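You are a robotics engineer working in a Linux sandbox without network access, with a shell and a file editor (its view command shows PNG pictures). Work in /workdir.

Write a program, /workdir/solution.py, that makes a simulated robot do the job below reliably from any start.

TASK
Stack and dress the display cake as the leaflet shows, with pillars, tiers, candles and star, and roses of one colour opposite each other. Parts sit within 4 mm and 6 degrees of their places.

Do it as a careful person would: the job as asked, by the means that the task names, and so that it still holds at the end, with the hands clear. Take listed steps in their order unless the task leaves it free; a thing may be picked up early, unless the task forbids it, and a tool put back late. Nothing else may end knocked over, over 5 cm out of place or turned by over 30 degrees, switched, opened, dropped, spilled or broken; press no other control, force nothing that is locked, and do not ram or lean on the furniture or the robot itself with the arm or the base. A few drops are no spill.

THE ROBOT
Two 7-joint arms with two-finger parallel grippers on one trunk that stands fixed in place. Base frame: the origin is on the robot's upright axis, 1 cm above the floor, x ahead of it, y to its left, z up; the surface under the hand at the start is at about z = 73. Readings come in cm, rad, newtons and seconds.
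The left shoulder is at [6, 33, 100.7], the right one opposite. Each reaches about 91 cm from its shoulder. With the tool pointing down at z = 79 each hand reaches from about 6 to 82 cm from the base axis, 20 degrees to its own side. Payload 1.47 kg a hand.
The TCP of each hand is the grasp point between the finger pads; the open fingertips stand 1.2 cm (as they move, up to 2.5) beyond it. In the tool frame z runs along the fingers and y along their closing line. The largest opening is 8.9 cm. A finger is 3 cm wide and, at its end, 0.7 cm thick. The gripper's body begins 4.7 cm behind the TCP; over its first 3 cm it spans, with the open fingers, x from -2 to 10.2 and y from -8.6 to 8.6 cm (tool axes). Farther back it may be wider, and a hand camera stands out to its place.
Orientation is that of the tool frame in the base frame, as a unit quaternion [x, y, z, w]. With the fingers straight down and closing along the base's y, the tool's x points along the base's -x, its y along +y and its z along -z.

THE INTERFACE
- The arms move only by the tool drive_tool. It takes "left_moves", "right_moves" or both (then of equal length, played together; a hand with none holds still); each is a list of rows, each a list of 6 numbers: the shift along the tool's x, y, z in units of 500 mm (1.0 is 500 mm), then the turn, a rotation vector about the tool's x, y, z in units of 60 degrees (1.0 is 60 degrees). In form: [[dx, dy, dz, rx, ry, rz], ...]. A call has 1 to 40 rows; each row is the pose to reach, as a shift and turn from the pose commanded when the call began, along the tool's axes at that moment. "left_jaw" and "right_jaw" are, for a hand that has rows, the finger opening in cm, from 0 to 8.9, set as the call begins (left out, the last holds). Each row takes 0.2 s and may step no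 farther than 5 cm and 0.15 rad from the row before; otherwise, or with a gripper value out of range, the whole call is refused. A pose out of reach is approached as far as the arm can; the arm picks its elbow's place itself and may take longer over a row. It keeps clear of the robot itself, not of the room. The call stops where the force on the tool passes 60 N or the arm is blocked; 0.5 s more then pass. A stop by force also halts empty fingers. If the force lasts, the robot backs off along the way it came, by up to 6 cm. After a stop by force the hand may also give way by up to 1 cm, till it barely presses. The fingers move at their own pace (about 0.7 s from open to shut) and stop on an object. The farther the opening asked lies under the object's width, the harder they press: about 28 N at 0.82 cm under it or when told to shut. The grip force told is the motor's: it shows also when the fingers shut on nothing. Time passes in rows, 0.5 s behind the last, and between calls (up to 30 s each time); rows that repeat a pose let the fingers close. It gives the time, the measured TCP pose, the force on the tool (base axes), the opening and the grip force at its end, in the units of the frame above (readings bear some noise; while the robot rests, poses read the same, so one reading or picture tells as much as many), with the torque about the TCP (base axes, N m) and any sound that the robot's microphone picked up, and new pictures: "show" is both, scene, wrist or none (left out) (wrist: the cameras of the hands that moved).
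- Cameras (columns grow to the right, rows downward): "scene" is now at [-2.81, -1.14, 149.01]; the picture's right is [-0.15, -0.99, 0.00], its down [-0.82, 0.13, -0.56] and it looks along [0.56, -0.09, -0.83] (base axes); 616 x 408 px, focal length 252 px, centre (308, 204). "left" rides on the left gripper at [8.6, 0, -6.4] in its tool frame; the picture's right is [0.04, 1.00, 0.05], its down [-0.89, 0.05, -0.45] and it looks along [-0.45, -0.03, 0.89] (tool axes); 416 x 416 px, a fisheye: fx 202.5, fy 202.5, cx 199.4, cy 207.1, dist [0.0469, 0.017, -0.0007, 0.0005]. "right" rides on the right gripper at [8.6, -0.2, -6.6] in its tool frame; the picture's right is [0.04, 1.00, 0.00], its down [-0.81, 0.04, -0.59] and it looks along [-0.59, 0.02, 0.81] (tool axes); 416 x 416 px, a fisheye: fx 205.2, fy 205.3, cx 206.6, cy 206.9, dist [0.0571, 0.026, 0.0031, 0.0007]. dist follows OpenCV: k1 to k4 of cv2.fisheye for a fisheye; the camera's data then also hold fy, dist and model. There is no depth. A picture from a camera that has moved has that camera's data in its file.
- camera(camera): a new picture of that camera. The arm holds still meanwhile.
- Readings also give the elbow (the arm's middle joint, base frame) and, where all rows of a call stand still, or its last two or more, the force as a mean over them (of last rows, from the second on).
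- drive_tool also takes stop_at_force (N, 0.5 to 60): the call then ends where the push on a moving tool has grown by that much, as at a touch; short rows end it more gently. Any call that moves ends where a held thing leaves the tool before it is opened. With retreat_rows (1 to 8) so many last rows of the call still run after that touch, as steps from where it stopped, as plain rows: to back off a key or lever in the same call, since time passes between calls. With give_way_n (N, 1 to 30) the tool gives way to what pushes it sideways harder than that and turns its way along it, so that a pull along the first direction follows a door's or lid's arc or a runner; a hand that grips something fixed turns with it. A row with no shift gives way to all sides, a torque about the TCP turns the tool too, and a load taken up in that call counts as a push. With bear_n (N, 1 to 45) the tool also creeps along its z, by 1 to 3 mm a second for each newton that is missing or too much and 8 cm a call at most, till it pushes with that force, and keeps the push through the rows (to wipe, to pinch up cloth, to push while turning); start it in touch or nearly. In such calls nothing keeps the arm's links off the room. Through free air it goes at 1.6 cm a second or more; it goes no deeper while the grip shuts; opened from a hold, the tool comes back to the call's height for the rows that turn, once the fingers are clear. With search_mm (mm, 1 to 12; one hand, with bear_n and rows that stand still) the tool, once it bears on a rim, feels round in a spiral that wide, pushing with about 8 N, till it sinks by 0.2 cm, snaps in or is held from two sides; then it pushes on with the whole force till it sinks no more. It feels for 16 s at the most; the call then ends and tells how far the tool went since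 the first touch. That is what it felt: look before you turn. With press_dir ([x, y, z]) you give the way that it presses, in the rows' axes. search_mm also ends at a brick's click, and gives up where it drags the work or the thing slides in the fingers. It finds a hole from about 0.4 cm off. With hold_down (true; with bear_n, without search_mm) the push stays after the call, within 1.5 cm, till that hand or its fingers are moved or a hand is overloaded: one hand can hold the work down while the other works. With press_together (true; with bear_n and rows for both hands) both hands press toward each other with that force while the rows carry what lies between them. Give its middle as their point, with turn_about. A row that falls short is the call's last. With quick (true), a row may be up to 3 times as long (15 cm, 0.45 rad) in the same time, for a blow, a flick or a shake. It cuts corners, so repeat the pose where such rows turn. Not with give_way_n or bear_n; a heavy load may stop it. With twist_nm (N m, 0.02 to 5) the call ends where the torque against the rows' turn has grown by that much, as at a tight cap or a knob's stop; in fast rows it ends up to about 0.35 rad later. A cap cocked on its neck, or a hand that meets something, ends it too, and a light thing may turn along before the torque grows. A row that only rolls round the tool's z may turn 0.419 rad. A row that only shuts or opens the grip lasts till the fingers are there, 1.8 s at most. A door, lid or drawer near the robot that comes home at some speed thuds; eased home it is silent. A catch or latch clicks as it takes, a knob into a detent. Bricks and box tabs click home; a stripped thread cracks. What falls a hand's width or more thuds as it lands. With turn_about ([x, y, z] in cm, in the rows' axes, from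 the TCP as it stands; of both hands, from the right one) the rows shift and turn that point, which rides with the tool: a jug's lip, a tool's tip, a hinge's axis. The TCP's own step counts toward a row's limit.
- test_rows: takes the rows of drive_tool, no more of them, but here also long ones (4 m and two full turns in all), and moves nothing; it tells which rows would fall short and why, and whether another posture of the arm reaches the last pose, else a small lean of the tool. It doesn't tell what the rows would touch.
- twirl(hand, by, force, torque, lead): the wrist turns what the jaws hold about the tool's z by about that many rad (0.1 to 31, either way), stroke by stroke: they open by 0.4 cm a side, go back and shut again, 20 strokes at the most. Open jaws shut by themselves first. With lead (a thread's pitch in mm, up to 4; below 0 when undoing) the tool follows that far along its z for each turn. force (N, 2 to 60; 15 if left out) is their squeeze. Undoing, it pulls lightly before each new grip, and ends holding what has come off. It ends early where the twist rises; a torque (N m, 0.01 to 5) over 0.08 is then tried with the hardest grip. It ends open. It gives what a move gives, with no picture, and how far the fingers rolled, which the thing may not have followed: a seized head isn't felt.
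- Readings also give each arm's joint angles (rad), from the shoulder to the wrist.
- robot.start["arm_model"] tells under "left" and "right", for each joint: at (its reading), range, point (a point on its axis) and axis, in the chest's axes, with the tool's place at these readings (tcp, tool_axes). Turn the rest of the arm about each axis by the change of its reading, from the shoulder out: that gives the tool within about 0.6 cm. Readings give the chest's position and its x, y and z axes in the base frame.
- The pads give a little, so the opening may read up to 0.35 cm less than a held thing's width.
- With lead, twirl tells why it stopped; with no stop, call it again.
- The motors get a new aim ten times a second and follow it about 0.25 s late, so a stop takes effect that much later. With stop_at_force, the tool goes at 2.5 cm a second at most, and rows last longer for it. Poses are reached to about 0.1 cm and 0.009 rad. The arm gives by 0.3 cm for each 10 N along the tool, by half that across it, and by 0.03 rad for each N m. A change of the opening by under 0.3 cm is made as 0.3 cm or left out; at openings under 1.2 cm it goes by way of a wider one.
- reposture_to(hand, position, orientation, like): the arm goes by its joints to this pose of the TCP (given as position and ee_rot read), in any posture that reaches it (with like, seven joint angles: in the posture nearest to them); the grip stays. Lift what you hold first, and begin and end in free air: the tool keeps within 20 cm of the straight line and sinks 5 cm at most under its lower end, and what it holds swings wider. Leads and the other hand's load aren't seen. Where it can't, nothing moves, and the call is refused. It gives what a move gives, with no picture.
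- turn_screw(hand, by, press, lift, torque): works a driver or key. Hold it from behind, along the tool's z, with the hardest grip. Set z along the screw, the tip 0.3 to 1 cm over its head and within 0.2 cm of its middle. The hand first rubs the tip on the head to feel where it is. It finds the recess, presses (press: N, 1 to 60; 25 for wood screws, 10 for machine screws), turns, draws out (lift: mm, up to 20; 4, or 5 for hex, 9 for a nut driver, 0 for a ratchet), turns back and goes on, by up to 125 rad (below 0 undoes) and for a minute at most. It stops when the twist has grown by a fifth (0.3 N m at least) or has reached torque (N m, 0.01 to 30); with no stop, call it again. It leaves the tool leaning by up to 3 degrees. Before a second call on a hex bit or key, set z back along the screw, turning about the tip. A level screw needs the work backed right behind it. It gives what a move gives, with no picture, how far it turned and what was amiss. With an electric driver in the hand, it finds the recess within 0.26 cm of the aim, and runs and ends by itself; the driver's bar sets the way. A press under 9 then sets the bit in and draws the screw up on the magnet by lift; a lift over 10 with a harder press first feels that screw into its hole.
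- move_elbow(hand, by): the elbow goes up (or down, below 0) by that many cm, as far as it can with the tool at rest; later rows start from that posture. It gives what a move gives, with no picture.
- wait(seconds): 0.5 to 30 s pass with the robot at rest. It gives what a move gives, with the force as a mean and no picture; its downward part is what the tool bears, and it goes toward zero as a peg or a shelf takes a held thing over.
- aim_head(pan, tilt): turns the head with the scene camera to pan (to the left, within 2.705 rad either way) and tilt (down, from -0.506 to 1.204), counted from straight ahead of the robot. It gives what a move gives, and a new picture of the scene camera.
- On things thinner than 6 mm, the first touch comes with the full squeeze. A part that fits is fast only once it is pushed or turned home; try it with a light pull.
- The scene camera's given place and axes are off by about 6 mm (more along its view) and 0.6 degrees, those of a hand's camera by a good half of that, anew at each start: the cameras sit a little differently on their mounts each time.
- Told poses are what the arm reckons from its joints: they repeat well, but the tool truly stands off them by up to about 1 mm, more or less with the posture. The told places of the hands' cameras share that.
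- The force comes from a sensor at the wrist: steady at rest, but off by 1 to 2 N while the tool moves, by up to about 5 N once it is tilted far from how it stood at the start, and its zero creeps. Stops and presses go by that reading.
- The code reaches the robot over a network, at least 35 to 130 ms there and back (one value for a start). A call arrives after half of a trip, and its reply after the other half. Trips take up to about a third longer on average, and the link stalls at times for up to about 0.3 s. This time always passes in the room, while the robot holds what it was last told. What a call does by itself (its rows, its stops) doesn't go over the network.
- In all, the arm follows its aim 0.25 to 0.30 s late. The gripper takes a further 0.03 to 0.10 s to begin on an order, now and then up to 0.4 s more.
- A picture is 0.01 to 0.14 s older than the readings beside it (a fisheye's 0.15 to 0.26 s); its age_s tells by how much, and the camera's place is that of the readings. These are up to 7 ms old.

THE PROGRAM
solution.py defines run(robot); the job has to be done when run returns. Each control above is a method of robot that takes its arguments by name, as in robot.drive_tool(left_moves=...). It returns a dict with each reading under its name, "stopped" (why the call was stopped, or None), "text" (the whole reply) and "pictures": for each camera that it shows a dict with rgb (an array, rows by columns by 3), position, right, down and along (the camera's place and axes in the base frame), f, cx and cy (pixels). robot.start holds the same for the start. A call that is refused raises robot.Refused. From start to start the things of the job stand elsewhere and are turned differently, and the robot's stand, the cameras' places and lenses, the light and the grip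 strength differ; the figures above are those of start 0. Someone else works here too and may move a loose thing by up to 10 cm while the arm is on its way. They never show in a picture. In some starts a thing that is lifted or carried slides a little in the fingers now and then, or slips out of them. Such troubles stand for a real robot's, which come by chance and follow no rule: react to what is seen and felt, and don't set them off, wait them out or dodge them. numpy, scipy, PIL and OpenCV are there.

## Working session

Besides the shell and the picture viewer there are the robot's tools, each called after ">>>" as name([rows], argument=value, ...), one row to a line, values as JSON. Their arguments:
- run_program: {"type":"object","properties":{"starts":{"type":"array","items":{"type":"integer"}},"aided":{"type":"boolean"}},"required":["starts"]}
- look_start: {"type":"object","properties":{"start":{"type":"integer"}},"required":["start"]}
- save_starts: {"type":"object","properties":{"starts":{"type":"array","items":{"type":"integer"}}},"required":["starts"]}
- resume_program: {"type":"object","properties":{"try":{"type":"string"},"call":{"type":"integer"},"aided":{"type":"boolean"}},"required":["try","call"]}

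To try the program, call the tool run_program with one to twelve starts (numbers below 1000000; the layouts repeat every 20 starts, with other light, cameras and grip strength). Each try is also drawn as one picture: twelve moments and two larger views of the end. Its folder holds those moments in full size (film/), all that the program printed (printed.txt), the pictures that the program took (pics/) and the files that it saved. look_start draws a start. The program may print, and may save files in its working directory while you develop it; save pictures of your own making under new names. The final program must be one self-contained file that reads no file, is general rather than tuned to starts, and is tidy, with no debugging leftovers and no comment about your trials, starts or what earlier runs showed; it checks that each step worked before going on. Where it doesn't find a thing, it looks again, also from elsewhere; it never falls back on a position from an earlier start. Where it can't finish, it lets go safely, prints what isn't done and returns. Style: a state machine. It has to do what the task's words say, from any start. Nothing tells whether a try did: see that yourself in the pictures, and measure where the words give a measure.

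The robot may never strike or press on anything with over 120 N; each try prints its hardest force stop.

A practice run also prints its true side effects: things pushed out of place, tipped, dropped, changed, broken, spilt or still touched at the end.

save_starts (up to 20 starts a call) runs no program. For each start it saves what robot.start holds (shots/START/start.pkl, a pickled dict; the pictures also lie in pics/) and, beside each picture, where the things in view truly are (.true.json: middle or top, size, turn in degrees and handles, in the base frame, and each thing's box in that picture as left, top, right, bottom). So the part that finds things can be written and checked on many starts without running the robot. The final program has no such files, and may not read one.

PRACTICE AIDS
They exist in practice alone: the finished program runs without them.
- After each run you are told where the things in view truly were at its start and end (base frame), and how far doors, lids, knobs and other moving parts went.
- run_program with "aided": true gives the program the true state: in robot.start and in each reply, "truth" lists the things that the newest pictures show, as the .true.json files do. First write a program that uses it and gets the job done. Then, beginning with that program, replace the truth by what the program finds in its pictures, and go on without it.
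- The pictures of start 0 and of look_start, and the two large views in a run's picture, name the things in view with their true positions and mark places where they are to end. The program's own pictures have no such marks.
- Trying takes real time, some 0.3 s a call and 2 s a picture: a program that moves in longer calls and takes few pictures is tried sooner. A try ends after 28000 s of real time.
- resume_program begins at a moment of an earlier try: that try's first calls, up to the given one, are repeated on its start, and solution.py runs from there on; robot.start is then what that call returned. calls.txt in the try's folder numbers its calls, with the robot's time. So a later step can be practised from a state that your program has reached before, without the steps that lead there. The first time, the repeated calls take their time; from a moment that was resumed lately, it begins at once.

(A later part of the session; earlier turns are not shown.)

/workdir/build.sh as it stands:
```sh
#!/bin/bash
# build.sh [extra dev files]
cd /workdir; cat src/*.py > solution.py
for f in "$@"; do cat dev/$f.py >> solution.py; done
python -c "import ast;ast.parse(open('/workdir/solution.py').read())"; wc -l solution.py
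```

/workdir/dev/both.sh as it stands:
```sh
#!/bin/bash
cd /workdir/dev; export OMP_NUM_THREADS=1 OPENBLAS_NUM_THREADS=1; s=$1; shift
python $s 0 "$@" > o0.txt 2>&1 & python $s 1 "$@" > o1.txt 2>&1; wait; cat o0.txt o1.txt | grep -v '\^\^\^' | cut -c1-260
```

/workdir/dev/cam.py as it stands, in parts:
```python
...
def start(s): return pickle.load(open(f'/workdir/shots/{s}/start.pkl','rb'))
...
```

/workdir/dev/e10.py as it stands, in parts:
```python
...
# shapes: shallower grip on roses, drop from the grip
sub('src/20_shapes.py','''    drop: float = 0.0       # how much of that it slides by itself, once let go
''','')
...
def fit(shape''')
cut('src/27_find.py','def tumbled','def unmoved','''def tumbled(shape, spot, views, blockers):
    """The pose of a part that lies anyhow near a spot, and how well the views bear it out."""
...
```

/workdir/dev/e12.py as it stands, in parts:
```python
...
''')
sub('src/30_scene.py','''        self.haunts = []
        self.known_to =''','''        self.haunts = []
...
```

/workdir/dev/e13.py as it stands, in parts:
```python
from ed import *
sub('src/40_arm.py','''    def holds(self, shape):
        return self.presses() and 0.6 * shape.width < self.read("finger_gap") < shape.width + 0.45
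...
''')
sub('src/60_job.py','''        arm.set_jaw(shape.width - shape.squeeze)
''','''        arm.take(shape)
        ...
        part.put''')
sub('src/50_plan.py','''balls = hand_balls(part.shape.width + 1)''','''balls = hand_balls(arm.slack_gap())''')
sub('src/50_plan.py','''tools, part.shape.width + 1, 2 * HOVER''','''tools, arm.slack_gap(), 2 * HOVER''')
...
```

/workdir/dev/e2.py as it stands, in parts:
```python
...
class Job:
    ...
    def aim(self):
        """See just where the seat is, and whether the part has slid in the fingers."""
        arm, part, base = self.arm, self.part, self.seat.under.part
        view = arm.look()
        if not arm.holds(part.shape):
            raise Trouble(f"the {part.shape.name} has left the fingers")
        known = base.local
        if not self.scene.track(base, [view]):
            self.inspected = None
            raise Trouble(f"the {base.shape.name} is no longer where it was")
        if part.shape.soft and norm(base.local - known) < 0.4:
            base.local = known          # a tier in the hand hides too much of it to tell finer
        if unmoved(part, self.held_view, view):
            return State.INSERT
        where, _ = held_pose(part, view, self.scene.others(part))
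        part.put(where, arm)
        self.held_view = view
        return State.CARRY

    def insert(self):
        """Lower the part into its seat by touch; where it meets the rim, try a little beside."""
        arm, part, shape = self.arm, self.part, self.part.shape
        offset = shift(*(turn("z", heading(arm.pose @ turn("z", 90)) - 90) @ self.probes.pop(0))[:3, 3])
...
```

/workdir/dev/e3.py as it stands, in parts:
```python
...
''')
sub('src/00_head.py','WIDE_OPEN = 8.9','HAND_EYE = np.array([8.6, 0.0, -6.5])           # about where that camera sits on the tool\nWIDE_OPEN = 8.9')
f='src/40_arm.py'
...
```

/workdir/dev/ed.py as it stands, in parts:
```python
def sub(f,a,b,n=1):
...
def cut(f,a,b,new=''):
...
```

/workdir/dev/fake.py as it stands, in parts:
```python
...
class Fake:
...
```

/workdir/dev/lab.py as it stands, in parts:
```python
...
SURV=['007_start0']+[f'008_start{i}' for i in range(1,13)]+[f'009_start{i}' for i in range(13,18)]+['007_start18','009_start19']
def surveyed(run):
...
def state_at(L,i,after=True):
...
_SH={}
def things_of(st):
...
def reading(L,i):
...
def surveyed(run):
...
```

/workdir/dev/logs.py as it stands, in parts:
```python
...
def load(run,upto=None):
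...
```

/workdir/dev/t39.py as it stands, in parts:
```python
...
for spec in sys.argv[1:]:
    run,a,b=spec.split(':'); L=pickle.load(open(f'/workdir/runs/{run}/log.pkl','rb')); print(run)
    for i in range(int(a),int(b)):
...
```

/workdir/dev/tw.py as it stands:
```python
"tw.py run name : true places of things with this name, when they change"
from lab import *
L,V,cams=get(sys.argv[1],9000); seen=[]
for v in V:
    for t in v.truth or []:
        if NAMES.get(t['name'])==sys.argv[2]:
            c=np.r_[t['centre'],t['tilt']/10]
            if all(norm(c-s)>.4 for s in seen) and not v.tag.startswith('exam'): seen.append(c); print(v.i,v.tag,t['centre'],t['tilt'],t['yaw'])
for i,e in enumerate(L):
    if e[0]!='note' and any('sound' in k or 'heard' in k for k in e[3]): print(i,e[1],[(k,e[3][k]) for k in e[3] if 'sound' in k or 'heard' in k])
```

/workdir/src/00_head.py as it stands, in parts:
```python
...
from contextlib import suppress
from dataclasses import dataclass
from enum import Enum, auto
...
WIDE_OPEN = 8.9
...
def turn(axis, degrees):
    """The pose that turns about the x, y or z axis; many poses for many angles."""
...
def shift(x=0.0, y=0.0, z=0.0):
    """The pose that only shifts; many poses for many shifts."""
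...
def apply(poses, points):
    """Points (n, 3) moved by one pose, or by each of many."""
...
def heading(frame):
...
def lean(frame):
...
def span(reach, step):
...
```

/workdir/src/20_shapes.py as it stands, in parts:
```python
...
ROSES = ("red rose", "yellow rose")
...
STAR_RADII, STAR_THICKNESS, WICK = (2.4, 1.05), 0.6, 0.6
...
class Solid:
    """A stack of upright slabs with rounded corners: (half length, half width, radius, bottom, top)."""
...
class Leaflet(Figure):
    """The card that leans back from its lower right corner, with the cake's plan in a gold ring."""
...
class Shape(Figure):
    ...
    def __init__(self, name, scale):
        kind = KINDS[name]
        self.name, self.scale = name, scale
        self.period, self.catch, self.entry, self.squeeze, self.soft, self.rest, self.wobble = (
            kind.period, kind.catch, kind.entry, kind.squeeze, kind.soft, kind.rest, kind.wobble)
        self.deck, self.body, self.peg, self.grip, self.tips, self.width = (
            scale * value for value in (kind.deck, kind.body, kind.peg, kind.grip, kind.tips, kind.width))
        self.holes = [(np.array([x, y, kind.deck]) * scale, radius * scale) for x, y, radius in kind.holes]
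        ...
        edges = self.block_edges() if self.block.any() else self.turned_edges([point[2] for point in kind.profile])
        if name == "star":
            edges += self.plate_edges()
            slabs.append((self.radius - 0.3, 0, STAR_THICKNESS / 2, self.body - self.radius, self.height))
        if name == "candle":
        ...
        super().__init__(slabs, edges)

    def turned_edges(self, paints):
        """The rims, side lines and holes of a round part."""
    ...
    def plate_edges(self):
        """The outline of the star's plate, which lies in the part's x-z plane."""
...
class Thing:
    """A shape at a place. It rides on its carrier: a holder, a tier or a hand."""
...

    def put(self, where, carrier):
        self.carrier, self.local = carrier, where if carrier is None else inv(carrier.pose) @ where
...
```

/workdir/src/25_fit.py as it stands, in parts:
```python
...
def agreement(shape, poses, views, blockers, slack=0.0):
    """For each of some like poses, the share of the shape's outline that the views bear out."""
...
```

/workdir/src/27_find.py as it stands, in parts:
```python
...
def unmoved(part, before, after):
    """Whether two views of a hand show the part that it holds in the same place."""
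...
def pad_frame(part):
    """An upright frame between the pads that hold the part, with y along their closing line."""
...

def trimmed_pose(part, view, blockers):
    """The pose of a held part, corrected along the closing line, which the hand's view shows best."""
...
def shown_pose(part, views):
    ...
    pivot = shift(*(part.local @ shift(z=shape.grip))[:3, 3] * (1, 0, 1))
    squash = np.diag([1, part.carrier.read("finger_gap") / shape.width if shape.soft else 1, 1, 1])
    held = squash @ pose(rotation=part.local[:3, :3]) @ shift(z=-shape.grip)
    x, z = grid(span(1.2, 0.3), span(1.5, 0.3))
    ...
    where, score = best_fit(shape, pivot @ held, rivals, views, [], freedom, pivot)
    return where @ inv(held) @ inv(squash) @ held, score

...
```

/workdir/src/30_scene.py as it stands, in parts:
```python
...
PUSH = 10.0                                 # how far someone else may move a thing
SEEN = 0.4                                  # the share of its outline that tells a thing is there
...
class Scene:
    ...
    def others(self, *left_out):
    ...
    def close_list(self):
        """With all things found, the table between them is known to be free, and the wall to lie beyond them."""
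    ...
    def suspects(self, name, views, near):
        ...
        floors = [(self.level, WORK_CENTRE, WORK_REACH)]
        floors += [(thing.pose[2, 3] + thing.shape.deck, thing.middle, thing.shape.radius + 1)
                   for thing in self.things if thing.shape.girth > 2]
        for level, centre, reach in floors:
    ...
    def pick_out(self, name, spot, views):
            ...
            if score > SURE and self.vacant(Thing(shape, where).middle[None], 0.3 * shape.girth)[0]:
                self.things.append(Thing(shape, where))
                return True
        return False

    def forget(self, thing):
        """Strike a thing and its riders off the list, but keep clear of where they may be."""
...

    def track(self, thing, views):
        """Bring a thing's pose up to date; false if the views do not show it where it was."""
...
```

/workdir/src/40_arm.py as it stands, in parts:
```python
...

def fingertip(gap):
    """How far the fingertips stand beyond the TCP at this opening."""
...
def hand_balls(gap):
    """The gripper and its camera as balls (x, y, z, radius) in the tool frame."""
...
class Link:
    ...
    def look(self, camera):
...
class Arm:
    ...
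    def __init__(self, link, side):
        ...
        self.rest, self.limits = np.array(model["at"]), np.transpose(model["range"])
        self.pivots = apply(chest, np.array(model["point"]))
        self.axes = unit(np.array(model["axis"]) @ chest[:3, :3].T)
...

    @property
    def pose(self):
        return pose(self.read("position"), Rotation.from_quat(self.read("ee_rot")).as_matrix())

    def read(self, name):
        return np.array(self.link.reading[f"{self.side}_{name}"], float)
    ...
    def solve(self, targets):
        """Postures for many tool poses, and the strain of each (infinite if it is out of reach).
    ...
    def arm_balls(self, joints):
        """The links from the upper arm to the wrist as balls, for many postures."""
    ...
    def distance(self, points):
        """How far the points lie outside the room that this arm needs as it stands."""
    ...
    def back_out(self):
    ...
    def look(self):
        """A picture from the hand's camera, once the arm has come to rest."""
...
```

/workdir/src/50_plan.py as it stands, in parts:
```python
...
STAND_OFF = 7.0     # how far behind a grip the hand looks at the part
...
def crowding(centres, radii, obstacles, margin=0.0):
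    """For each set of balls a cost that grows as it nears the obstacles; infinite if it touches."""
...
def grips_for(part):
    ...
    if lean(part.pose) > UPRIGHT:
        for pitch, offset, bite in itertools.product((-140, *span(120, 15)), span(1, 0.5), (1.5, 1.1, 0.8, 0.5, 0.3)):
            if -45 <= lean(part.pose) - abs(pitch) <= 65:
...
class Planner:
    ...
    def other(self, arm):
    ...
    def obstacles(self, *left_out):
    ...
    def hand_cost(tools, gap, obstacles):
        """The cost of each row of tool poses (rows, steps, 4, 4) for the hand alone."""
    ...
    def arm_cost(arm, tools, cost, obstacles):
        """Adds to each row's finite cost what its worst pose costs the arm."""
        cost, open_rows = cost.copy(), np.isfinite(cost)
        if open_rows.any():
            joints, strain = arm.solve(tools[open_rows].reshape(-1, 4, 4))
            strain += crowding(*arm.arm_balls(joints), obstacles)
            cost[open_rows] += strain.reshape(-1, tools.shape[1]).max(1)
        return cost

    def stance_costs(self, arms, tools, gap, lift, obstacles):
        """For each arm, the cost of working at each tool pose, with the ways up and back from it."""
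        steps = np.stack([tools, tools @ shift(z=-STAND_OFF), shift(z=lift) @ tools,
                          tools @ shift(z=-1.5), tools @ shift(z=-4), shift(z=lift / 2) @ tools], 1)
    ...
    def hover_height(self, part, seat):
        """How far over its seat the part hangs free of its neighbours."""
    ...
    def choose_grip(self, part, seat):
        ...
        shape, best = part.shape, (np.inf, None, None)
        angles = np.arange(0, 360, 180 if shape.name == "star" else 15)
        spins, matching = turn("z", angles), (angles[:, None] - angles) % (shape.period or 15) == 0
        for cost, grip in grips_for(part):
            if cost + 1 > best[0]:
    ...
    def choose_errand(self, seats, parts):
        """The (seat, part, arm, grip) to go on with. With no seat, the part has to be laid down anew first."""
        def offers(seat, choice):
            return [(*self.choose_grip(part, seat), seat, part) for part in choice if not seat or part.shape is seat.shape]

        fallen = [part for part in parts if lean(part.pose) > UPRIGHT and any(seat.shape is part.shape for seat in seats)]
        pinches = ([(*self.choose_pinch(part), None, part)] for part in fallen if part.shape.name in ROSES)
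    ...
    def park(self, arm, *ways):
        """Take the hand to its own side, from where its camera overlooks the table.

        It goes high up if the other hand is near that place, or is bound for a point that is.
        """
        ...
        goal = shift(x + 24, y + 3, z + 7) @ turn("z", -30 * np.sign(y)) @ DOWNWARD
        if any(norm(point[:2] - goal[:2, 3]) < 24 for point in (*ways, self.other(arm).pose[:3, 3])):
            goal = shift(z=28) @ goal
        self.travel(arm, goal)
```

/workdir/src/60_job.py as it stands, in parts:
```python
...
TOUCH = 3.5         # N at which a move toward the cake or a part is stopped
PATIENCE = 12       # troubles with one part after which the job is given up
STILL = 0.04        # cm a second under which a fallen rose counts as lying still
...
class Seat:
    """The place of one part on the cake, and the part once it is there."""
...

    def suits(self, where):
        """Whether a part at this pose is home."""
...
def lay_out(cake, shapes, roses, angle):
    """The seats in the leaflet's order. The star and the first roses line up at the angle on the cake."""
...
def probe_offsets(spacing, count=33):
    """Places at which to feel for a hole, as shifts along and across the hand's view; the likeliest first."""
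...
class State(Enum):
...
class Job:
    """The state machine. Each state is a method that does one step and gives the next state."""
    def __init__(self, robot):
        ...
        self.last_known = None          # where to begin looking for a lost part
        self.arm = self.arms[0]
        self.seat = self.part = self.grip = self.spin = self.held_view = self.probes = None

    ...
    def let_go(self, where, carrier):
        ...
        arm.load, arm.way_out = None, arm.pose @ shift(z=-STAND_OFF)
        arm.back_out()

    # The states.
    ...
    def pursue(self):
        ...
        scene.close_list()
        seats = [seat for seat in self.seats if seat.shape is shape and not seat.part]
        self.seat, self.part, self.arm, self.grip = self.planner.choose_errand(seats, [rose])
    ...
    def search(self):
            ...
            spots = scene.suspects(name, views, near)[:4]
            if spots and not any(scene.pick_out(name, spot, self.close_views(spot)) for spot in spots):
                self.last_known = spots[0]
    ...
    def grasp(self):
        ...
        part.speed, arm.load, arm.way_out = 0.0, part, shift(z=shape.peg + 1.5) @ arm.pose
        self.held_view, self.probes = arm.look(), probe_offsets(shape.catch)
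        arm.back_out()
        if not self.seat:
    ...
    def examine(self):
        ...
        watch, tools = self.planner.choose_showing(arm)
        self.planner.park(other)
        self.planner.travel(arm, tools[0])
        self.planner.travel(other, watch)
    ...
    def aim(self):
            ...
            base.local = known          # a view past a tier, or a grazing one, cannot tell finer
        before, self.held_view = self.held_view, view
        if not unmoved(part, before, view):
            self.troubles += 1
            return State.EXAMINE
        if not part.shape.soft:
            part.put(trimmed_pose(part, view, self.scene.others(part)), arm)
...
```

```bash
cd /workdir/dev && python tq.py 023_start38 940 952 j | sed 's/F \[.*M \[[^]]*\]//' ; echo; python tq.py 023_start22 430 446 j | sed 's/F \[.*M \[[^]]*\]//'; echo; python tq.py 023_start22 604 613 j | sed 's/F \[.*M \[[^]]*\]//'; python tq.py 023_start22 780 788 j | sed 's/F \[.*M \[[^]]*\]//'
```

```text
940 search s dri l 1261.1 [ 48.9 -14.9  96.1] z [ 0.71  0.27 -0.65]  8.88 0.0 [ 1.2  0.5 -0.1  1.5 -0.9  1.2  2.4] 
942 search s rep r 1263.0 [ 31.7 -28.5 124.4] z [-0.01 -0.   -1.  ]  1.58 0.0 [-0.2 -0.5  0.2  1.7  0.1  2.   2.6] 
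943 search s REFUSED [ 30.03 -30.   107.7 ] [-0.25 -0.84  0.22  2.38  0.17  1.59  2.52]
944 search s rep r 1264.4 [ 31.4 -28.8 116.5] z [-0.01 -0.   -1.  ]  1.58 0.1 [-0.2 -0.7  0.2  2.   0.1  1.8  2.6] 
945 search s REFUSED [ 30.03 -30.   107.7 ] [-0.25 -0.84  0.22  2.38  0.17  1.59  2.52]
946 search s rep r 1265.6 [ 30.9 -29.3 112.2] z [-0.01 -0.   -1.  ]  1.58 0.0 [-0.2 -0.8  0.2  2.2  0.1  1.7  2.5] 
947 search s REFUSED [ 30.03 -30.   107.7 ] [-0.25 -0.84  0.22  2.38  0.17  1.59  2.52]
948 search s REFUSED [ 30.48 -29.61 109.99] [-0.24 -0.8   0.22  2.29  0.16  1.64  2.53]
952 search s rep r 1267.4 [ 31.8 -28.6 126.1] z [-0.01 -0.   -1.  ]  1.58 0.0 [-0.2 -0.5  0.2  1.6  0.1  2.   2.6] 

430 examine  rep r 594.2 [ 59.2  -6.7 110. ] z [ 0.73  0.29 -0.62]  8.88 0.0 [-0.3 -0.1  0.7  2.2  0.1  0.1  1.1] 
431 examine  rep r 595.2 [ 58.   -5.1 108.4] z [ 0.75  0.34 -0.56]  8.88 0.1 [-0.2 -0.1  0.7  2.3  0.  -0.   1. ] 
432 examine  rep r 596.3 [ 56.3  -3.6 107. ] z [ 0.77  0.39 -0.5 ]  8.88 0.1 [-0.3 -0.1  0.8  2.4 -0.1 -0.2  0.9] 
433 examine  rep r 597.3 [ 54.2  -2.4 105.9] z [ 0.78  0.44 -0.44]  8.88 0.1 [-0.2 -0.1  0.8  2.5  0.1 -0.4  0.7] 
434 examine  rep r 598.3 [ 51.7  -1.6 105. ] z [ 0.79  0.49 -0.37]  8.88 0.0 [-0.2 -0.1  0.9  2.6  0.  -0.6  0.6] 
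435 examine  rep r 599.4 [ 48.8  -1.1 104.3] z [ 0.79  0.54 -0.3 ]  8.88 0.0 [-0.2 -0.1  0.9  2.7  0.  -0.7  0.5] 
436 examine  rep r 600.4 [ 45.7  -1.  103.9] z [ 0.78  0.59 -0.23]  8.88 0.0 [-0.2 -0.1  0.9  2.8  0.1 -0.9  0.4] 
437 examine  rep r 601.4 [ 42.3  -1.2 103.9] z [ 0.76  0.64 -0.15]  8.88 0.1 [-0.2 -0.   0.9  2.8  0.  -1.1  0.2] 
438 examine  rep r 602.5 [ 38.7  -1.9 104.2] z [ 0.74  0.67 -0.08]  8.88 0.1 [-0.2 -0.   1.   2.9  0.  -1.3  0.1] 
439 examine  REFUSED [ 35.08  -3.04 104.72] [-0.25 -0.02  1.07  3.02  0.03 -1.44  0.02]
440 examine  rep r 603.5 [ 36.9  -2.4 104.4] z [ 0.72  0.69 -0.04]  8.88 0.2 [-0.2 -0.   1.   3.   0.  -1.4  0.1] 
441 examine  REFUSED [ 35.08  -3.04 104.72] [-0.25 -0.02  1.07  3.02  0.03 -1.44  0.02]
442 examine  REFUSED [ 36.01  -2.74 104.56] [-0.21 -0.03  1.02  3.    0.04 -1.39  0.04]
443 examine  REFUSED [ 36.48  -2.6  104.49] [-0.19 -0.03  0.99  2.99  0.04 -1.37  0.06]
446 set_down rep r 605.0 [ 40.7  -1.5 104.1] z [ 0.75  0.65 -0.11]  8.88 0.1 [-0.2 -0.   0.9  2.9  0.  -1.2  0.2] 

604 examine  rep r 796.2 [ 45.7  -0.9 104. ] z [ 0.78  0.59 -0.22]  8.88 0.0 [-0.2 -0.1  0.9  2.8  0.1 -0.9  0.4] 
605 examine  rep r 797.4 [ 42.2  -1.2 103.9] z [ 0.76  0.63 -0.15]  8.88 0.0 [-0.2 -0.1  0.9  2.8  0.  -1.1  0.2] 
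606 examine  rep r 798.4 [ 38.7  -2.  104.1] z [ 0.74  0.67 -0.08]  8.88 0.1 [-0.2 -0.   1.   2.9  0.  -1.3  0.1] 
607 examine  REFUSED [ 35.08  -3.04 104.72] [-0.25 -0.02  1.07  3.02  0.03 -1.44  0.02]
608 examine  REFUSED [ 36.89  -2.44 104.38] [-0.21 -0.03  1.01  2.98  0.04 -1.35  0.08]
609 examine  rep r 799.5 [ 37.7  -2.2 104.2] z [ 0.73  0.68 -0.06]  8.88 0.0 [-0.2 -0.   1.   3.   0.  -1.3  0.1] 
610 examine  REFUSED [ 36.89  -2.44 104.38] [-0.21 -0.03  1.01  2.98  0.04 -1.35  0.08]
611 examine  rep r 800.5 [ 37.3  -2.2 104.2] z [ 0.73  0.69 -0.05]  8.88 0.0 [-0.2 -0.   1.   3.   0.  -1.3  0.1] 
612 examine  REFUSED [ 36.89  -2.44 104.38] [-0.21 -0.03  1.01  2.98  0.04 -1.35  0.08]
780 examine  rep r 1011.9 [ 42.2  -1.2 103.8] z [ 0.76  0.64 -0.16]  8.88 0.1 [-0.2 -0.1  1.   2.8  0.  -1.1  0.3] 
781 examine  rep r 1013.0 [ 38.7  -1.9 104.2] z [ 0.73  0.67 -0.08]  8.88 0.0 [-0.2 -0.   1.   2.9  0.  -1.3  0.1] 
782 examine  REFUSED [ 35.08  -3.04 104.72] [-0.25 -0.02  1.07  3.02  0.03 -1.44  0.02]
783 examine  REFUSED [ 36.9   -2.42 104.34] [-0.22 -0.03  1.02  2.98  0.03 -1.35  0.08]
784 examine  rep r 1014.0 [ 37.8  -2.1 104.2] z [ 0.73  0.68 -0.06]  8.88 0.1 [-0.2 -0.   1.   3.   0.  -1.3  0.1] 
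785 examine  REFUSED [ 36.9   -2.42 104.34] [-0.22 -0.03  1.02  2.98  0.03 -1.35  0.08]
786 examine  rep r 1015.0 [ 37.3  -2.3 104.2] z [ 0.72  0.69 -0.05]  8.88 0.1 [-0.2 -0.   1.   3.   0.  -1.3  0.1] 
787 examine  REFUSED [ 36.9   -2.42 104.34] [-0.22 -0.03  1.02  2.98  0.03 -1.35  0.08]
```

```bash
cd /workdir/dev && python tw.py 023_start21 'red rose' | cut -c1-110 | head -30; python tw.py 023_start22 'yellow rose' | cut -c1-110 | head -40; cat > ts.py <<'EOF'
"ts.py run from to: states"
from lab import *
import pickle
L=pickle.load(open(f'/workdir/runs/{sys.argv[1]}/log.pkl','rb')); a,b=int(sys.argv[2]),int(sys.argv[3])
for i,(n,tag,kw,s) in enumerate(L):
    if a<=i<=b and n=='note' and kw=='state':
        x=''
        if s['part'] is not None and s['next'] in('LOCATE','SET_DOWN','EXAMINE'):
            P=s['things'][s['part']][1]; x=f"{s['arm'][0]} {P[:3,3].round(1)} axis {P[:3,2].round(1)} lean {lean(P):.0f} pitch {np.degrees(np.arctan2(s['grip'][2,0],-s['grip'][2,2])):.0f} seat {None if s['seat'] is None else s['seat'][:2,3].round()}"
        print(i,s['state'][:4],x,end='\n' if x else '; ')
EOF
python ts.py 023_start21 140 540; python ts.py 023_start22 200 950
```

```text
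0  [71.7, 0.3, 76.7] 0 -132.0
0  [76.3, -31.4, 76.7] 0 26.0
147 grasp red rose [68.7, -27.4, 76.7] 180 101.0
208 aim red rose [58.2, 1.1, 85.5] 0 -98.0
220 verify red rose [58.2, 1.1, 82.1] 0 -101.0
294 pursue red rose [75.5, -23.5, 76.6] 130 43.0
347 pursue red rose [75.6, -22.5, 75.9] 62 40.0
467 aim red rose [58.0, -11.6, 85.4] 2 125.0
571 verify red rose [58.0, -11.6, 82.1] 0 122.0
0  [37.2, -37.7, 76.1] 0 120.0
0  [42.5, -9.2, 76.1] 0 -159.0
118 aim yellow rose [63.4, -3.5, 84.8] 0 -159.0
130 verify yellow rose [63.5, -3.5, 81.5] 0 -164.0
211 locate yellow rose [46.7, -42.4, 75.3] 62 101.0
364 pursue yellow rose [36.7, -11.5, 75.2] 63 72.0
507 pursue yellow rose [36.1, -10.9, 75.4] 80 22.0
636 aim yellow rose [51.0, -2.1, 84.8] 1 -110.0
707 pursue yellow rose [37.2, -10.8, 75.5] 79 -33.0
875 aim yellow rose [51.0, -2.3, 84.9] 5 -102.0
949 verify yellow rose [50.9, -2.3, 81.5] 0 -105.0
210 locate yellow rose [('heard', 'thud, thud')]
143 LOCA ; 148 GRAS ; 150 RECO ; 151 CHOO ; 182 PURS ; 183 CHOO l [71.7  0.3 74.9] axis [0. 0. 1.] lean 0 pitch -15 seat [58.  1.]
192 LOCA ; 202 GRAS ; 206 CARR ; 209 AIM ; 215 INSE ; 218 RELE ; 221 VERI ; 222 CHOO r [75.1 -5.8 74.9] axis [0. 0. 1.] lean 0 pitch -15 seat [52. -5.]
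231 LOCA ; 241 GRAS ; 246 CARR ; 249 AIM ; 255 INSE ; 258 RELE ; 261 VERI ; 262 CHOO r [ 68.7 -27.3  78.5] axis [-0.  0. -1.] lean 179 pitch -179 seat None
269 LOCA ; 279 GRAS r [ 68.7 -27.3  81.7] axis [-0.  0. -1.] lean 179 pitch -179 seat None
287 SET_ ; 288 RECO ; 289 CHOO ; 317 PURS ; 318 CHOO r [ 74.4 -22.7  77.8] axis [ 0.6 -0.5 -0.6] lean 130 pitch 140 seat None
323 LOCA ; 333 GRAS r [ 74.4 -22.7  81. ] axis [ 0.6 -0.5 -0.6] lean 130 pitch 140 seat None
340 SET_ ; 341 RECO ; 342 CHOO ; 375 PURS ; 376 CHOO r [ 74.7 -21.1  75.1] axis [ 0.5 -0.8  0.4] lean 65 pitch 75 seat [ 58. -12.]
381 LOCA ; 391 GRAS r [ 74.8 -21.1  78.3] axis [ 0.5 -0.8  0.4] lean 65 pitch 75 seat [ 58. -12.]
443 EXAM ; 465 CARR ; 468 AIM r [ 58.  -11.6  83.6] axis [-0. -0.  1.] lean 0 pitch 75 seat [ 58. -12.]
535 EXAM ; 202 VERI ; 203 CHOO l [ 37.1 -37.7  74.3] axis [0. 0. 1.] lean 0 pitch -15 seat [51. -2.]
212 LOCA ; 213 RECO ; 214 CHOO ; 228 PURS r [ 46.  -42.3  77.2] axis [ 0.7 -0.1 -0.7] lean 131 pitch -94 seat None
241 LOCA ; 242 RECO ; 243 CHOO ; 298 PURS ; 299 CHOO l [ 48.3 -43.   74.5] axis [-0.8  0.4  0.5] lean 63 pitch -17 seat None
318 LOCA ; 328 GRAS l [ 48.2 -43.   77.7] axis [-0.8  0.4  0.5] lean 62 pitch -17 seat None
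344 SET_ ; 345 RECO ; 346 CHOO ; 392 PURS ; 393 CHOO l [ 38.2 -12.2  74.5] axis [-0.8  0.4  0.4] lean 65 pitch -15 seat [51. -2.]
403 LOCA ; 413 GRAS l [ 38.1 -12.2  77.7] axis [-0.8  0.4  0.4] lean 65 pitch -15 seat [51. -2.]
444 EXAM ; 445 RECO l [ 44.3   6.  112.1] axis [ 0.3 -0.1  1. ] lean 15 pitch -15 seat [51. -2.]
487 SET_ ; 488 RECO ; 489 CHOO ; 531 PURS ; 532 CHOO l [ 36.8 -12.5  75.2] axis [-0.4  0.9  0.2] lean 81 pitch -30 seat [51. -2.]
554 LOCA ; 564 GRAS l [ 36.8 -12.5  78.5] axis [-0.4  0.9  0.2] lean 81 pitch -30 seat [51. -2.]
613 EXAM ; 614 RECO ; 634 CARR ; 637 AIM l [50.9 -2.2 83. ] axis [0. 0. 1.] lean 0 pitch -30 seat [51. -2.]
691 EXAM ; 693 CARR l [ 43.9   6.3 112.4] axis [ 0.1 -0.5  0.9] lean 30 pitch -30 seat [51. -2.]
701 SET_ ; 702 RECO ; 703 CHOO ; 736 PURS ; 737 CHOO l [ 36.3 -12.3  75.3] axis [0.5 0.8 0.1] lean 82 pitch -60 seat [51. -2.]
745 LOCA ; 755 GRAS l [ 36.3 -12.4  78.5] axis [0.5 0.9 0.1] lean 82 pitch -60 seat [51. -2.]
788 EXAM ; 789 RECO ; 810 CARR ; 813 AIM l [50.9 -2.2 83. ] axis [ 0. -0.  1.] lean 0 pitch -60 seat [51. -2.]
868 EXAM ; 873 CARR ; 876 AIM l [50.9 -2.2 83. ] axis [ 0. -0.  1.] lean 0 pitch -60 seat [51. -2.]
931 EXAM ; 935 CARR ; 938 AIM ; 944 INSE ; 947 RELE ; 950 VERI ; 
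```

```bash
cd /workdir/dev && cat replay.py fake.py; cat t45.py
```

```text
"replay(run, stop, source) -> job, module globals; raises out at log index stop"
import logs, numpy as np, sys
class Stop(BaseException): pass
class Bot:
    class Refused(Exception): pass
    def __init__(s,L,stop): s.L,s.i,s.stop,s.start=L,0,stop,L[0][3]
    def __getattr__(s,name):
        def call(**kw):
            s.i+=1
            while s.L[s.i][0]=='note': s.i+=1
            if s.i>=s.stop: raise Stop
            n,tag,k,r=s.L[s.i]
            if n!=name or 'position' in k and np.abs(np.subtract(k['position'],kw['position'])).max()>0.05: print('DIVERGED',s.i,tag,n,name,k.get('position'),kw.get('position')); raise Stop
            if 'refused' in r: raise s.Refused(r['refused'])
            return r
        return call
def replay(run,stop,hook=None):
    G={'__name__':'__main__'}; import glob,os
    f=f'/workdir/runs/{run}/solution.py'
    exec(open(f if os.path.exists(f) else '/workdir/solution.py').read(),G)
    if hook: hook(G)
    job=G['Job'](Bot(logs.load(run),stop))
    try: job.run()
    except Stop: pass
    return job,G
import numpy as np, pickle
from scipy.spatial.transform import Rotation as Rot
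import kin, cam
class Fake:
    class Refused(Exception): pass
    def __init__(s,st,truth):
        s.start=dict(st); s.start['truth']=truth; s.state=dict(st); s.state.pop('pictures'); s.ch={h:kin.Chain(st,h) for h in('left','right')}; s.n=0; s.width={}; s.miny=0; s.verbose=False
    def setq(s,h,q):
        tp,tR,P,A=s.ch[h].fk(q); s.state[h+'_joint angles']=list(np.ravel(q)); s.state[h+'_position']=list(tp[0]); s.state[h+'_ee_rot']=list(Rot.from_matrix(tR[0]).as_quat()); s.state[h+'_elbow']=P[0,3]
        if h=='right': s.miny=min(s.miny,P[0,3,1])
    def reply(s): s.n+=1; return {**s.state,'stopped':None,'text':''}
    def reposture_to(s,hand,position,orientation,like):
        for q in np.linspace(s.state[hand+'_joint angles'],like,12): s.setq(hand,q)
        if s.verbose: print('  swing',hand,np.round(position,1),np.round(like,2))
        return s.reply()
    def drive_tool(s,**kw):
        for h in('left','right'):
            if h+'_moves' in kw:
                q=np.array([s.state[h+'_joint angles']]); tp,tR,_,_=s.ch[h].fk(q)
                for r in kw[h+'_moves']:
                    r=np.array(r); p=tp+tR[0]@r[:3]*50; R=tR@Rot.from_rotvec(r[3:]*np.pi/3).as_matrix()
                    for _ in range(2): q=q+s.ch[h].step(q,p,R)
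                s.setq(h,q)
                if h+'_jaw' in kw:
                    w=s.width.get(h,0); j=kw[h+'_jaw']; s.state[h+'_finger_gap']=max(j,w); s.state[h+'_finger_force']=20 if j<w else 0.1
        return s.reply()
    def camera(s,camera): return {'stopped':None,'pictures':{camera:s.start['pictures'][camera]}}
    def aim_head(s,**k): return {**s.reply(),'pictures':{'scene':s.start['pictures']['scene']}}
    def wait(s,**k): return s.reply()
"monte carlo: fallen roses, which errand"
from lab import *
import cam, collections
from fake import Fake
rng=np.random.default_rng(int(sys.argv[1])); C=collections.Counter(); TT=[]
for k in range(int(sys.argv[1]),20,2):
    sc,V=surveyed(SURV[k]); job=Job(Fake(cam.start(k),None)); sc.trunk=job.scene.trunk; job.scene=job.planner.scene=sc; pl=job.planner; wall=sc.wall
    seats=lay_out(sc.cake,sc.shapes,ROSES,90*round((90-heading(sc.cake.pose))/90))
    for mode in ('lie','flip','creep','creep'):
        p=rng.choice([t for t in sc.things if t.shape.name in ROSES]); P0=p.local; sh=p.shape; sc.wall=wall
        A=turn('z',rng.uniform(0,360))@turn('y',dict(lie=rng.choice([62,80,131]),flip=180,creep=rng.choice([80,80,131]))[mode])@shift(z=-sh.body); A=shift(z=sc.level-apply(A,sh.points)[:,2].min())@A
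        def hit(P):
            pts=apply(P,sh.points[::5])
            for t in sc.others(p)+[sc.leaflet]:
                if t.distance(pts).min()<=0: return getattr(t.shape,'name','leaflet')
            if apply(inv(wall),pts)[:,1].min()<-2.5: return 'wall'
            if sc.fixtures[-1].distance(pts).min()<=0: return 'back'
            if P[0,3]<min(t.middle[0] for t in sc.things)-9 or P[1,3]>30: return 'away'
        while True:
            P=shift(*P0[:2,3]+ring(rng.uniform(4,10),1,0,rng.uniform(0,360))[0,:2])@A
            if not hit(P): break
        h=''
        if mode=='creep':
            d=shift(*ring(0.1,1,0,rng.uniform(0,360))[0])
            while not (h:=hit(d@P)): P=d@P
        p.local=P; sc.close_list(); t0=time.time()
        if h!='away':
            try:
                s,_,a,g=pl.choose_errand([s for s in seats if s.shape is sh],[p]); r='seat' if s else 'pinch' if abs(g[2,1])>.01 else 'turn'
            except NoWay: r='NONE'
            TT.append(time.time()-t0)
        else: r=''
        C[f'{mode} {h} {r}']+=1; p.local=P0
print(sorted(C.items())); print(np.sort(TT).round(1))
```

```bash
cd /workdir/dev && cat >> lab.py <<'EOF'
def job_at(run,i):
    "a Job on a fake robot, in the state noted at or before log index i"
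    import pickle
    from fake import Fake
    L=pickle.load(open(f'/workdir/runs/{run}/log.pkl','rb')); st=state_at(L,i,False); rd=reading(L,i)
    fk=Fake(L[0][3],None); job=Job(fk); rd.pop('pictures',None); fk.state.update(rd); job.link.reading.update(rd)
    T,p=things_of(st); sc=job.scene; sc.things=T; sc.shapes=_SH[st['scale']]; sc.cake=T[0]; sc.table.local=shift(z=st['level'])
    room=next(e[3] for e in L if e[0]=='note' and e[2]=='room')
    sc.leaflet=Thing(Leaflet(room['leaflet'][1]),room['leaflet'][0]); sc.wall=room['wall']
    s0=next(e[3] for e in L if e[0]=='note' and e[2]=='state' and e[3]['state']=='CHOOSE' and e[3]['next']=='LOCATE')
    sc.things=things_of(s0)[0]; sc.close_list(); sc.things=T
    for a in job.arms: a.commanded=a.pose
    job.arm=next(a for a in job.arms if a.side==st['arm']); job.part,job.grip=p,st['grip']
    if p and st['things'][st['part']][2]: p.put(p.pose,job.arm); job.arm.load=p
    if st['seat'] is not None: job.seat=Seat(0,p and p.shape,Seat(0,None,None,None,sc.cake),inv(sc.cake.pose)@st['seat'])
    return job,L
EOF
cat > t51.py <<'EOF'
from lab import *
for i in (852,913):
    job,L=job_at('023_start38',i); pl,a,p,seat=job.planner,job.arm,job.part,job.seat
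    print(p.local)
    tools=seat.pose@shift(z=.3)@turn('z',[0,180])@inv(p.local); lift=pl.hover_height(p,seat)
    steps = np.stack([tools, tools @ shift(z=-STAND_OFF), shift(z=lift) @ tools],1)
    for o in pl.obstacles(p):
        c=pl.hand_cost(steps,p.shape.width+1,[o]); j,s=a.solve(steps.reshape(-1,4,4)); d=crowding(*a.arm_balls(j),[o])
        if c.any() or d.any(): print(getattr(o.shape,'name',type(o.shape).__name__),o.pose[:3,3],c,d)
    print(s,j[:3],a.limits)
EOF
python t51.py
```

```text
[[ 0.87  0.   -0.5   6.14]
 [ 0.   -1.   -0.    0.06]
 [-0.5  -0.   -0.87 12.59]
 [ 0.    0.    0.    1.  ]]
[ inf  inf  inf 2.03  inf  inf] [[ 0.59  0.86 -0.02  0.6  -0.44  1.86 -1.21]
 [ 0.63  0.79 -0.02  0.6  -0.41  1.92 -1.19]
 [ 0.59  0.82 -0.02  0.6  -0.44  1.89 -1.23]] [[-3.05 -2.02 -3.05 -0.05 -3.05 -1.66 -3.05]
 [ 3.05  2.06  3.05  3.16  3.05  3.11  3.05]]
[[ 0.88  0.   -0.47  2.88]
 [ 0.01 -1.    0.01 -0.08]
 [-0.47 -0.01 -0.88  6.97]
 [ 0.    0.    0.    1.  ]]
[ inf  inf  inf 0.    inf 1.01] [[ 0.57  0.94 -0.01  0.6  -0.43  1.77 -1.2 ]
 [ 0.62  0.86 -0.02  0.6  -0.41  1.85 -1.18]
 [ 0.57  0.9  -0.02  0.6  -0.43  1.81 -1.21]] [[-3.05 -2.02 -3.05 -0.05 -3.05 -1.66 -3.05]
 [ 3.05  2.06  3.05  3.16  3.05  3.11  3.05]]
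```

```bash
cd /workdir/dev && cat > e14.py <<'EOF'
from ed import *
# elbow
sub('src/40_arm.py','''        self.pivots = apply(chest''','''        self.limits[1, 3] = min(self.limits[1, 3], ELBOW_FOLD)
        self.pivots = apply(chest''')
sub('src/40_arm.py','''def fingertip(gap):''','''ELBOW_FOLD = 2.95       # rad beyond which the arm comes too near itself


def fingertip(gap):''')
# park
sub('src/50_plan.py','''        if any(norm(point[:2] - goal[:2, 3]) < 24 for point in (*ways, self.other(arm).pose[:3, 3])):
''','''        room = self.other(arm).distance(apply(goal, hand_balls(WIDE_OPEN)[:, :3])).min()
        if room < 9 or any(norm(point[:2] - goal[:2, 3]) < 24 for point in ways):
''')
sub('src/50_plan.py','if the other hand is near that place','if the other arm is near that place')
# reach on the way back
sub('src/50_plan.py','''        """Adds to each row's finite cost what its worst pose costs the arm."""
''','''        """Adds to each row's finite cost what its worst pose costs the arm.

        Once the hand is loaded, it may fall short of the last pose, which is only the way back.
        """
''')
sub('src/50_plan.py','''            strain += crowding(*arm.arm_balls(joints), obstacles)
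            cost[open_rows] += strain.reshape(-1, tools.shape[1]).max(1)
''','''            strain = strain.reshape(-1, tools.shape[1])
            strain[:, -1] = np.minimum(strain[:, -1], 20 if arm.load else np.inf)
            cost[open_rows] += (strain + crowding(*arm.arm_balls(joints), obstacles).reshape(strain.shape)).max(1)
''')
sub('src/50_plan.py','''[tools, tools @ shift(z=-STAND_OFF), shift(z=lift) @ tools,''','''[tools, shift(z=lift) @ tools, tools @ shift(z=-STAND_OFF),''')
# slides
sub('src/27_find.py','''def trimmed_pose(''','''def squash(part):
    """How a held part is narrowed along the closing line."""
    return np.diag([1, part.carrier.read("finger_gap") / part.shape.width if part.shape.soft else 1, 1, 1])


def slide_of(part, view):
    """How far a held part has slid up or down; None if that alone does not explain its hand's view."""
    pads, slides = pad_frame(part), span(2, 0.05)
    poses = shift(z=slides) @ squash(part) @ inv(pads) @ part.pose
    upright, *tipped = (agreement(part.shape, pads @ turn("y", tilt) @ poses, [view], [])
                        for tilt in ((0, -18, -10, 10, 18) if part.shape.soft else (0,)))
    return slides[upright.argmax()] if upright.max() > np.max(tipped, initial=SEEN) else None


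def trimmed_pose(''')
sub('src/27_find.py','''    squash = np.diag([1, part.carrier.read("finger_gap") / shape.width if shape.soft else 1, 1, 1])
    held = squash @''','''    held = squash(part) @''')
sub('src/27_find.py','inv(squash) @ held','inv(squash(part)) @ held')
sub('src/60_job.py','''        before, self.held_view = self.held_view, view
        if not unmoved(part, before, view):
            self.troubles += 1
            return State.EXAMINE
''','''        if unmoved(part, self.held_view, view):
            self.held_view = view
        else:
            slide = None if self.touched else slide_of(part, view)
            if slide is None:
                self.troubles += 1
                return State.EXAMINE
            if abs(slide) > 0.25:
                part.put(shift(z=slide) @ part.pose, arm)
''')
sub('src/60_job.py','''        self.held_view, self.probes = arm.look(), probe_offsets(shape.catch)
''','''        self.held_view, self.touched, self.probes = arm.look(), False, probe_offsets(shape.catch)
''')
sub('src/60_job.py','''        self.planner.park(other)
        local, score = shown_pose''','''        self.held_view, self.touched = arm.look(), False
        self.planner.park(other)
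        local, score = shown_pose''')
sub('src/60_job.py','''        arm.back_out()
        if not self.probes:''','''        self.touched = True
        arm.back_out()
        if not self.probes:''')
sub('src/60_job.py','''        self.arm = self.arms[0]
''','''        self.touched = False            # whether the held part has met the cake since it was last measured
        self.arm = self.arms[0]
''')
sub('src/60_job.py','PATIENCE = 12 ','PATIENCE = 20 ')
# haunts
cut('src/30_scene.py','    def forget(self','    def track(self','''    def beware(self, point, reach, top):
        """Keep clear of a place where something unlisted may be."""
        self.haunts.append(Thing(Solid((0, 0, reach, self.level, top)), shift(*point[:2])))

    def forget(self, thing):
        """Strike a thing and its riders off the list, but keep clear of where they may be."""
        for rider in [each for each in self.things if each.carrier is thing]:
            self.forget(rider)
        self.things.remove(thing)
        if not isinstance(thing.carrier, Arm):
            self.beware(thing.middle, thing.shape.radius + (PUSH if thing.carrier is None else 0), thing.top)
        elif thing.shape.soft:
            top = max(each.top for each in self.things)
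            self.beware(self.cake.middle, self.cake.shape.radius, top + thing.shape.height)

''')
sub('src/20_shapes.py','''    def put(self, where''','''    @property
    def top(self):
        return apply(self.pose, self.shape.points)[:, 2].max()

    def put(self, where''')
sub('src/30_scene.py','''thing.middle, thing.shape.radius + 1)
                   for thing in self.things if thing.shape.girth > 2]''','''thing.middle, thing.shape.radius + max(shape.girth, 1))
                   for thing in self.things if thing.shape.deck and max(thing.shape.girth, shape.girth) > 2]''')
sub('src/60_job.py','''            if spots and not any(''','''            shape = scene.shapes[name]
            for spot in spots:
                scene.beware(spot, shape.radius + 1, spot[2] + shape.girth)
            if spots and not any(''')
# flat star
sub('src/00_head.py','from dataclasses','from copy import copy\nfrom dataclasses')
sub('src/20_shapes.py','''        if name == "star":
            edges += self.plate_edges()
''','''        self.spins = np.arange(0, 360, 15)      # turns about the axis at which it can be taken
        if name == "star":
            self.girth, self.spins = STAR_RADII[1] * scale, np.array([0, 180])
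            edges += self.plate_edges()
''')
sub('src/20_shapes.py','''    def turned_edges(self''','''    def by_its_points(self):
        """The star as it has to be taken when it lies flat."""
        flat = copy(self)
        flat.width, flat.spins = 2 * self.radius, self.spins + 90
        flat.grip = self.body + self.radius * np.tan(np.radians(18))
        return flat

    def turned_edges(self''')
sub('src/30_scene.py','''                self.things.append(Thing(shape, where))
                return True''','''                flat = name == "star" and abs(where[2, 1]) > 0.7
                self.things.append(Thing(shape.by_its_points() if flat else shape, where))
                return True''')
sub('src/50_plan.py','''        angles = np.arange(0, 360, 180 if shape.name == "star" else 15)
        spins, matching = turn("z", angles), (angles[:, None] - angles) % (shape.period or 15) == 0
''','''        spins, matching = turn("z", shape.spins), (shape.spins[:, None] - shape.spins) % (shape.period or 15) == 0
''')
sub('src/50_plan.py','''if not seat or part.shape is seat.shape]''','''if not seat or seat.takes(part)]''')
sub('src/50_plan.py','''any(seat.shape is part.shape for seat in seats)''','''any(seat.takes(part) for seat in seats)''')
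sub('src/60_job.py','''if seat.shape is shape and not seat.part]''','''if seat.takes(rose) and not seat.part]''')
sub('src/60_job.py','''    def suits(self''','''    def takes(self, part):
        return part.shape.name == self.shape.name

    def suits(self''')
sub('src/50_plan.py','(1.5, 1.1, 0.8, 0.5, 0.3)','(1.5, 1.1, 0.8, 0.5, 0.3, 0.15)')
EOF
python e14.py && python t51.py | tail -8; cat > t52.py <<'EOF'
"monte carlo: fallen pillars, candles, star"
from lab import *
import cam, collections
from fake import Fake
rng=np.random.default_rng(int(sys.argv[1])); C=collections.Counter()
for k in range(int(sys.argv[1]),20,2):
    sc,V=surveyed(SURV[k]); job=Job(Fake(cam.start(k),None)); sc.trunk=job.scene.trunk; job.scene=job.planner.scene=sc; pl=job.planner
    seats=lay_out(sc.cake,sc.shapes,ROSES,90*round((90-heading(sc.cake.pose))/90)); out=f'{k}: '
    for n,seat in enumerate(sorted(seats,key=lambda s:(s.step,-s.pose[0,3]))):
        p=next(t for t in sc.others(*(s.part for s in seats)) if seat.takes(t)); sh=p.shape
        if n in (5,7,11,13,14):
            A=turn('z',rng.uniform(0,360))@turn('y',dict(pillar=90.5,candle=92.5,star=93)[sh.name])@turn('z',90*(n==14))@shift(z=-sh.body); A=shift(z=sc.level-apply(A,sh.points)[:,2].min())@A
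            while True:
                P=shift(*(p.pose[:2,3]+sc.cake.pose[:2,3])/2+rng.normal(0,8,2))@A; pts=apply(P,sh.points[::5])
                if all(t.distance(pts).min()>0 for t in sc.others(p)+[sc.leaflet]): break
            p.put(P,None); t0=time.time()
            if n==14: p.shape=sh.by_its_points()
            try:
                s,q,a,g=pl.choose_errand([s for s in seats if s.takes(p) and not s.part],[p]); r=('seat' if s else 'turn'); x=f'{np.degrees(np.arctan2(np.hypot(g[0,2],g[1,2]),-g[2,2])):.0f}'
            except NoWay: r,x='NONE',''
            C[f'{n} {sh.name} {r}']+=1; out+=f'{sh.name[:3]} {r}{x} {time.time()-t0:.0f}s, '
        p.shape=sh; p.put(seat.pose,seat.under.part); seat.part=p
    print(out,flush=True)
EOF
./both.sh t52.py
```

```text
[[ 0.88  0.   -0.47  2.88]
 [ 0.01 -1.    0.01 -0.08]
 [-0.47 -0.01 -0.88  6.97]
 [ 0.    0.    0.    1.  ]]
[ inf  inf  inf 0.    inf 1.01] [[ 0.57  0.94 -0.01  0.6  -0.43  1.77 -1.2 ]
 [ 0.62  0.86 -0.02  0.6  -0.41  1.85 -1.18]
 [ 0.57  0.9  -0.02  0.6  -0.43  1.81 -1.21]] [[-3.05 -2.02 -3.05 -0.05 -3.05 -1.66 -3.05]
 [ 3.05  2.06  3.05  2.95  3.05  3.11  3.05]]
0: pil seat90 4s, pil seat90 3s, can seat90 2s, can NONE 3s, sta seat90 1s, 
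2: pil NONE 6s, pil seat90 3s, can seat90 2s, can seat75 2s, sta seat90 2s, 
4: pil seat75 4s, pil seat75 3s, can seat90 2s, can seat75 2s, sta NONE 4s, 
6: pil turn120 5s, pil seat75 3s, can seat90 2s, can NONE 3s, sta NONE 3s, 
8: pil seat45 1s, pil seat90 3s, can NONE 6s, can seat90 2s, sta NONE 3s, 
10: pil NONE 6s, pil NONE 3s, can NONE 6s, can seat45 1s, sta seat90 2s, 
12: pil seat30 3s, pil NONE 6s, can seat90 2s, can NONE 3s, sta NONE 3s, 
14: pil seat90 2s, pil seat45 4s, can seat90 2s, can seat90 2s, sta turn120 3s, 
16: pil NONE 6s, pil seat75 3s, can NONE 6s, can turn105 2s, sta NONE 3s, 
18: pil seat90 6s, pil NONE 3s, can NONE 6s, can seat75 2s, sta NONE 3s, 
1: pil seat45 2s, pil turn120 2s, can seat90 2s, can NONE 5s, sta NONE 3s, 
3: pil NONE 6s, pil NONE 3s, can seat90 2s, can turn120 2s, sta seat90 2s, 
5: pil NONE 6s, pil seat90 1s, can NONE 7s, can seat75 2s, sta seat90 2s, 
7: pil seat90 1s, pil NONE 3s, can seat90 3s, can seat90 3s, sta seat60 3s, 
9: pil NONE 6s, pil NONE 3s, can seat90 2s, can seat75 1s, sta turn105 2s, 
11: pil seat45 2s, pil seat60 5s, can seat90 2s, can NONE 3s, sta NONE 3s, 
13: pil NONE 6s, pil NONE 3s, can seat75 2s, can NONE 3s, sta NONE 3s, 
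15: pil turn90 7s, pil NONE 3s, can turn120 4s, can NONE 3s, sta NONE 2s, 
17: pil NONE 13s, pil turn105 2s, can seat90 2s, can NONE 3s, sta NONE 3s, 
19: pil turn120 11s, pil seat75 3s, can seat90 2s, can seat90 1s, sta seat60 2s, 
```

```bash
cd /workdir/dev && ./both.sh t18.py | grep -c ' s[LR]' ; cd .. && ./build.sh harness job_run
```

```text
20
2193 solution.py
```

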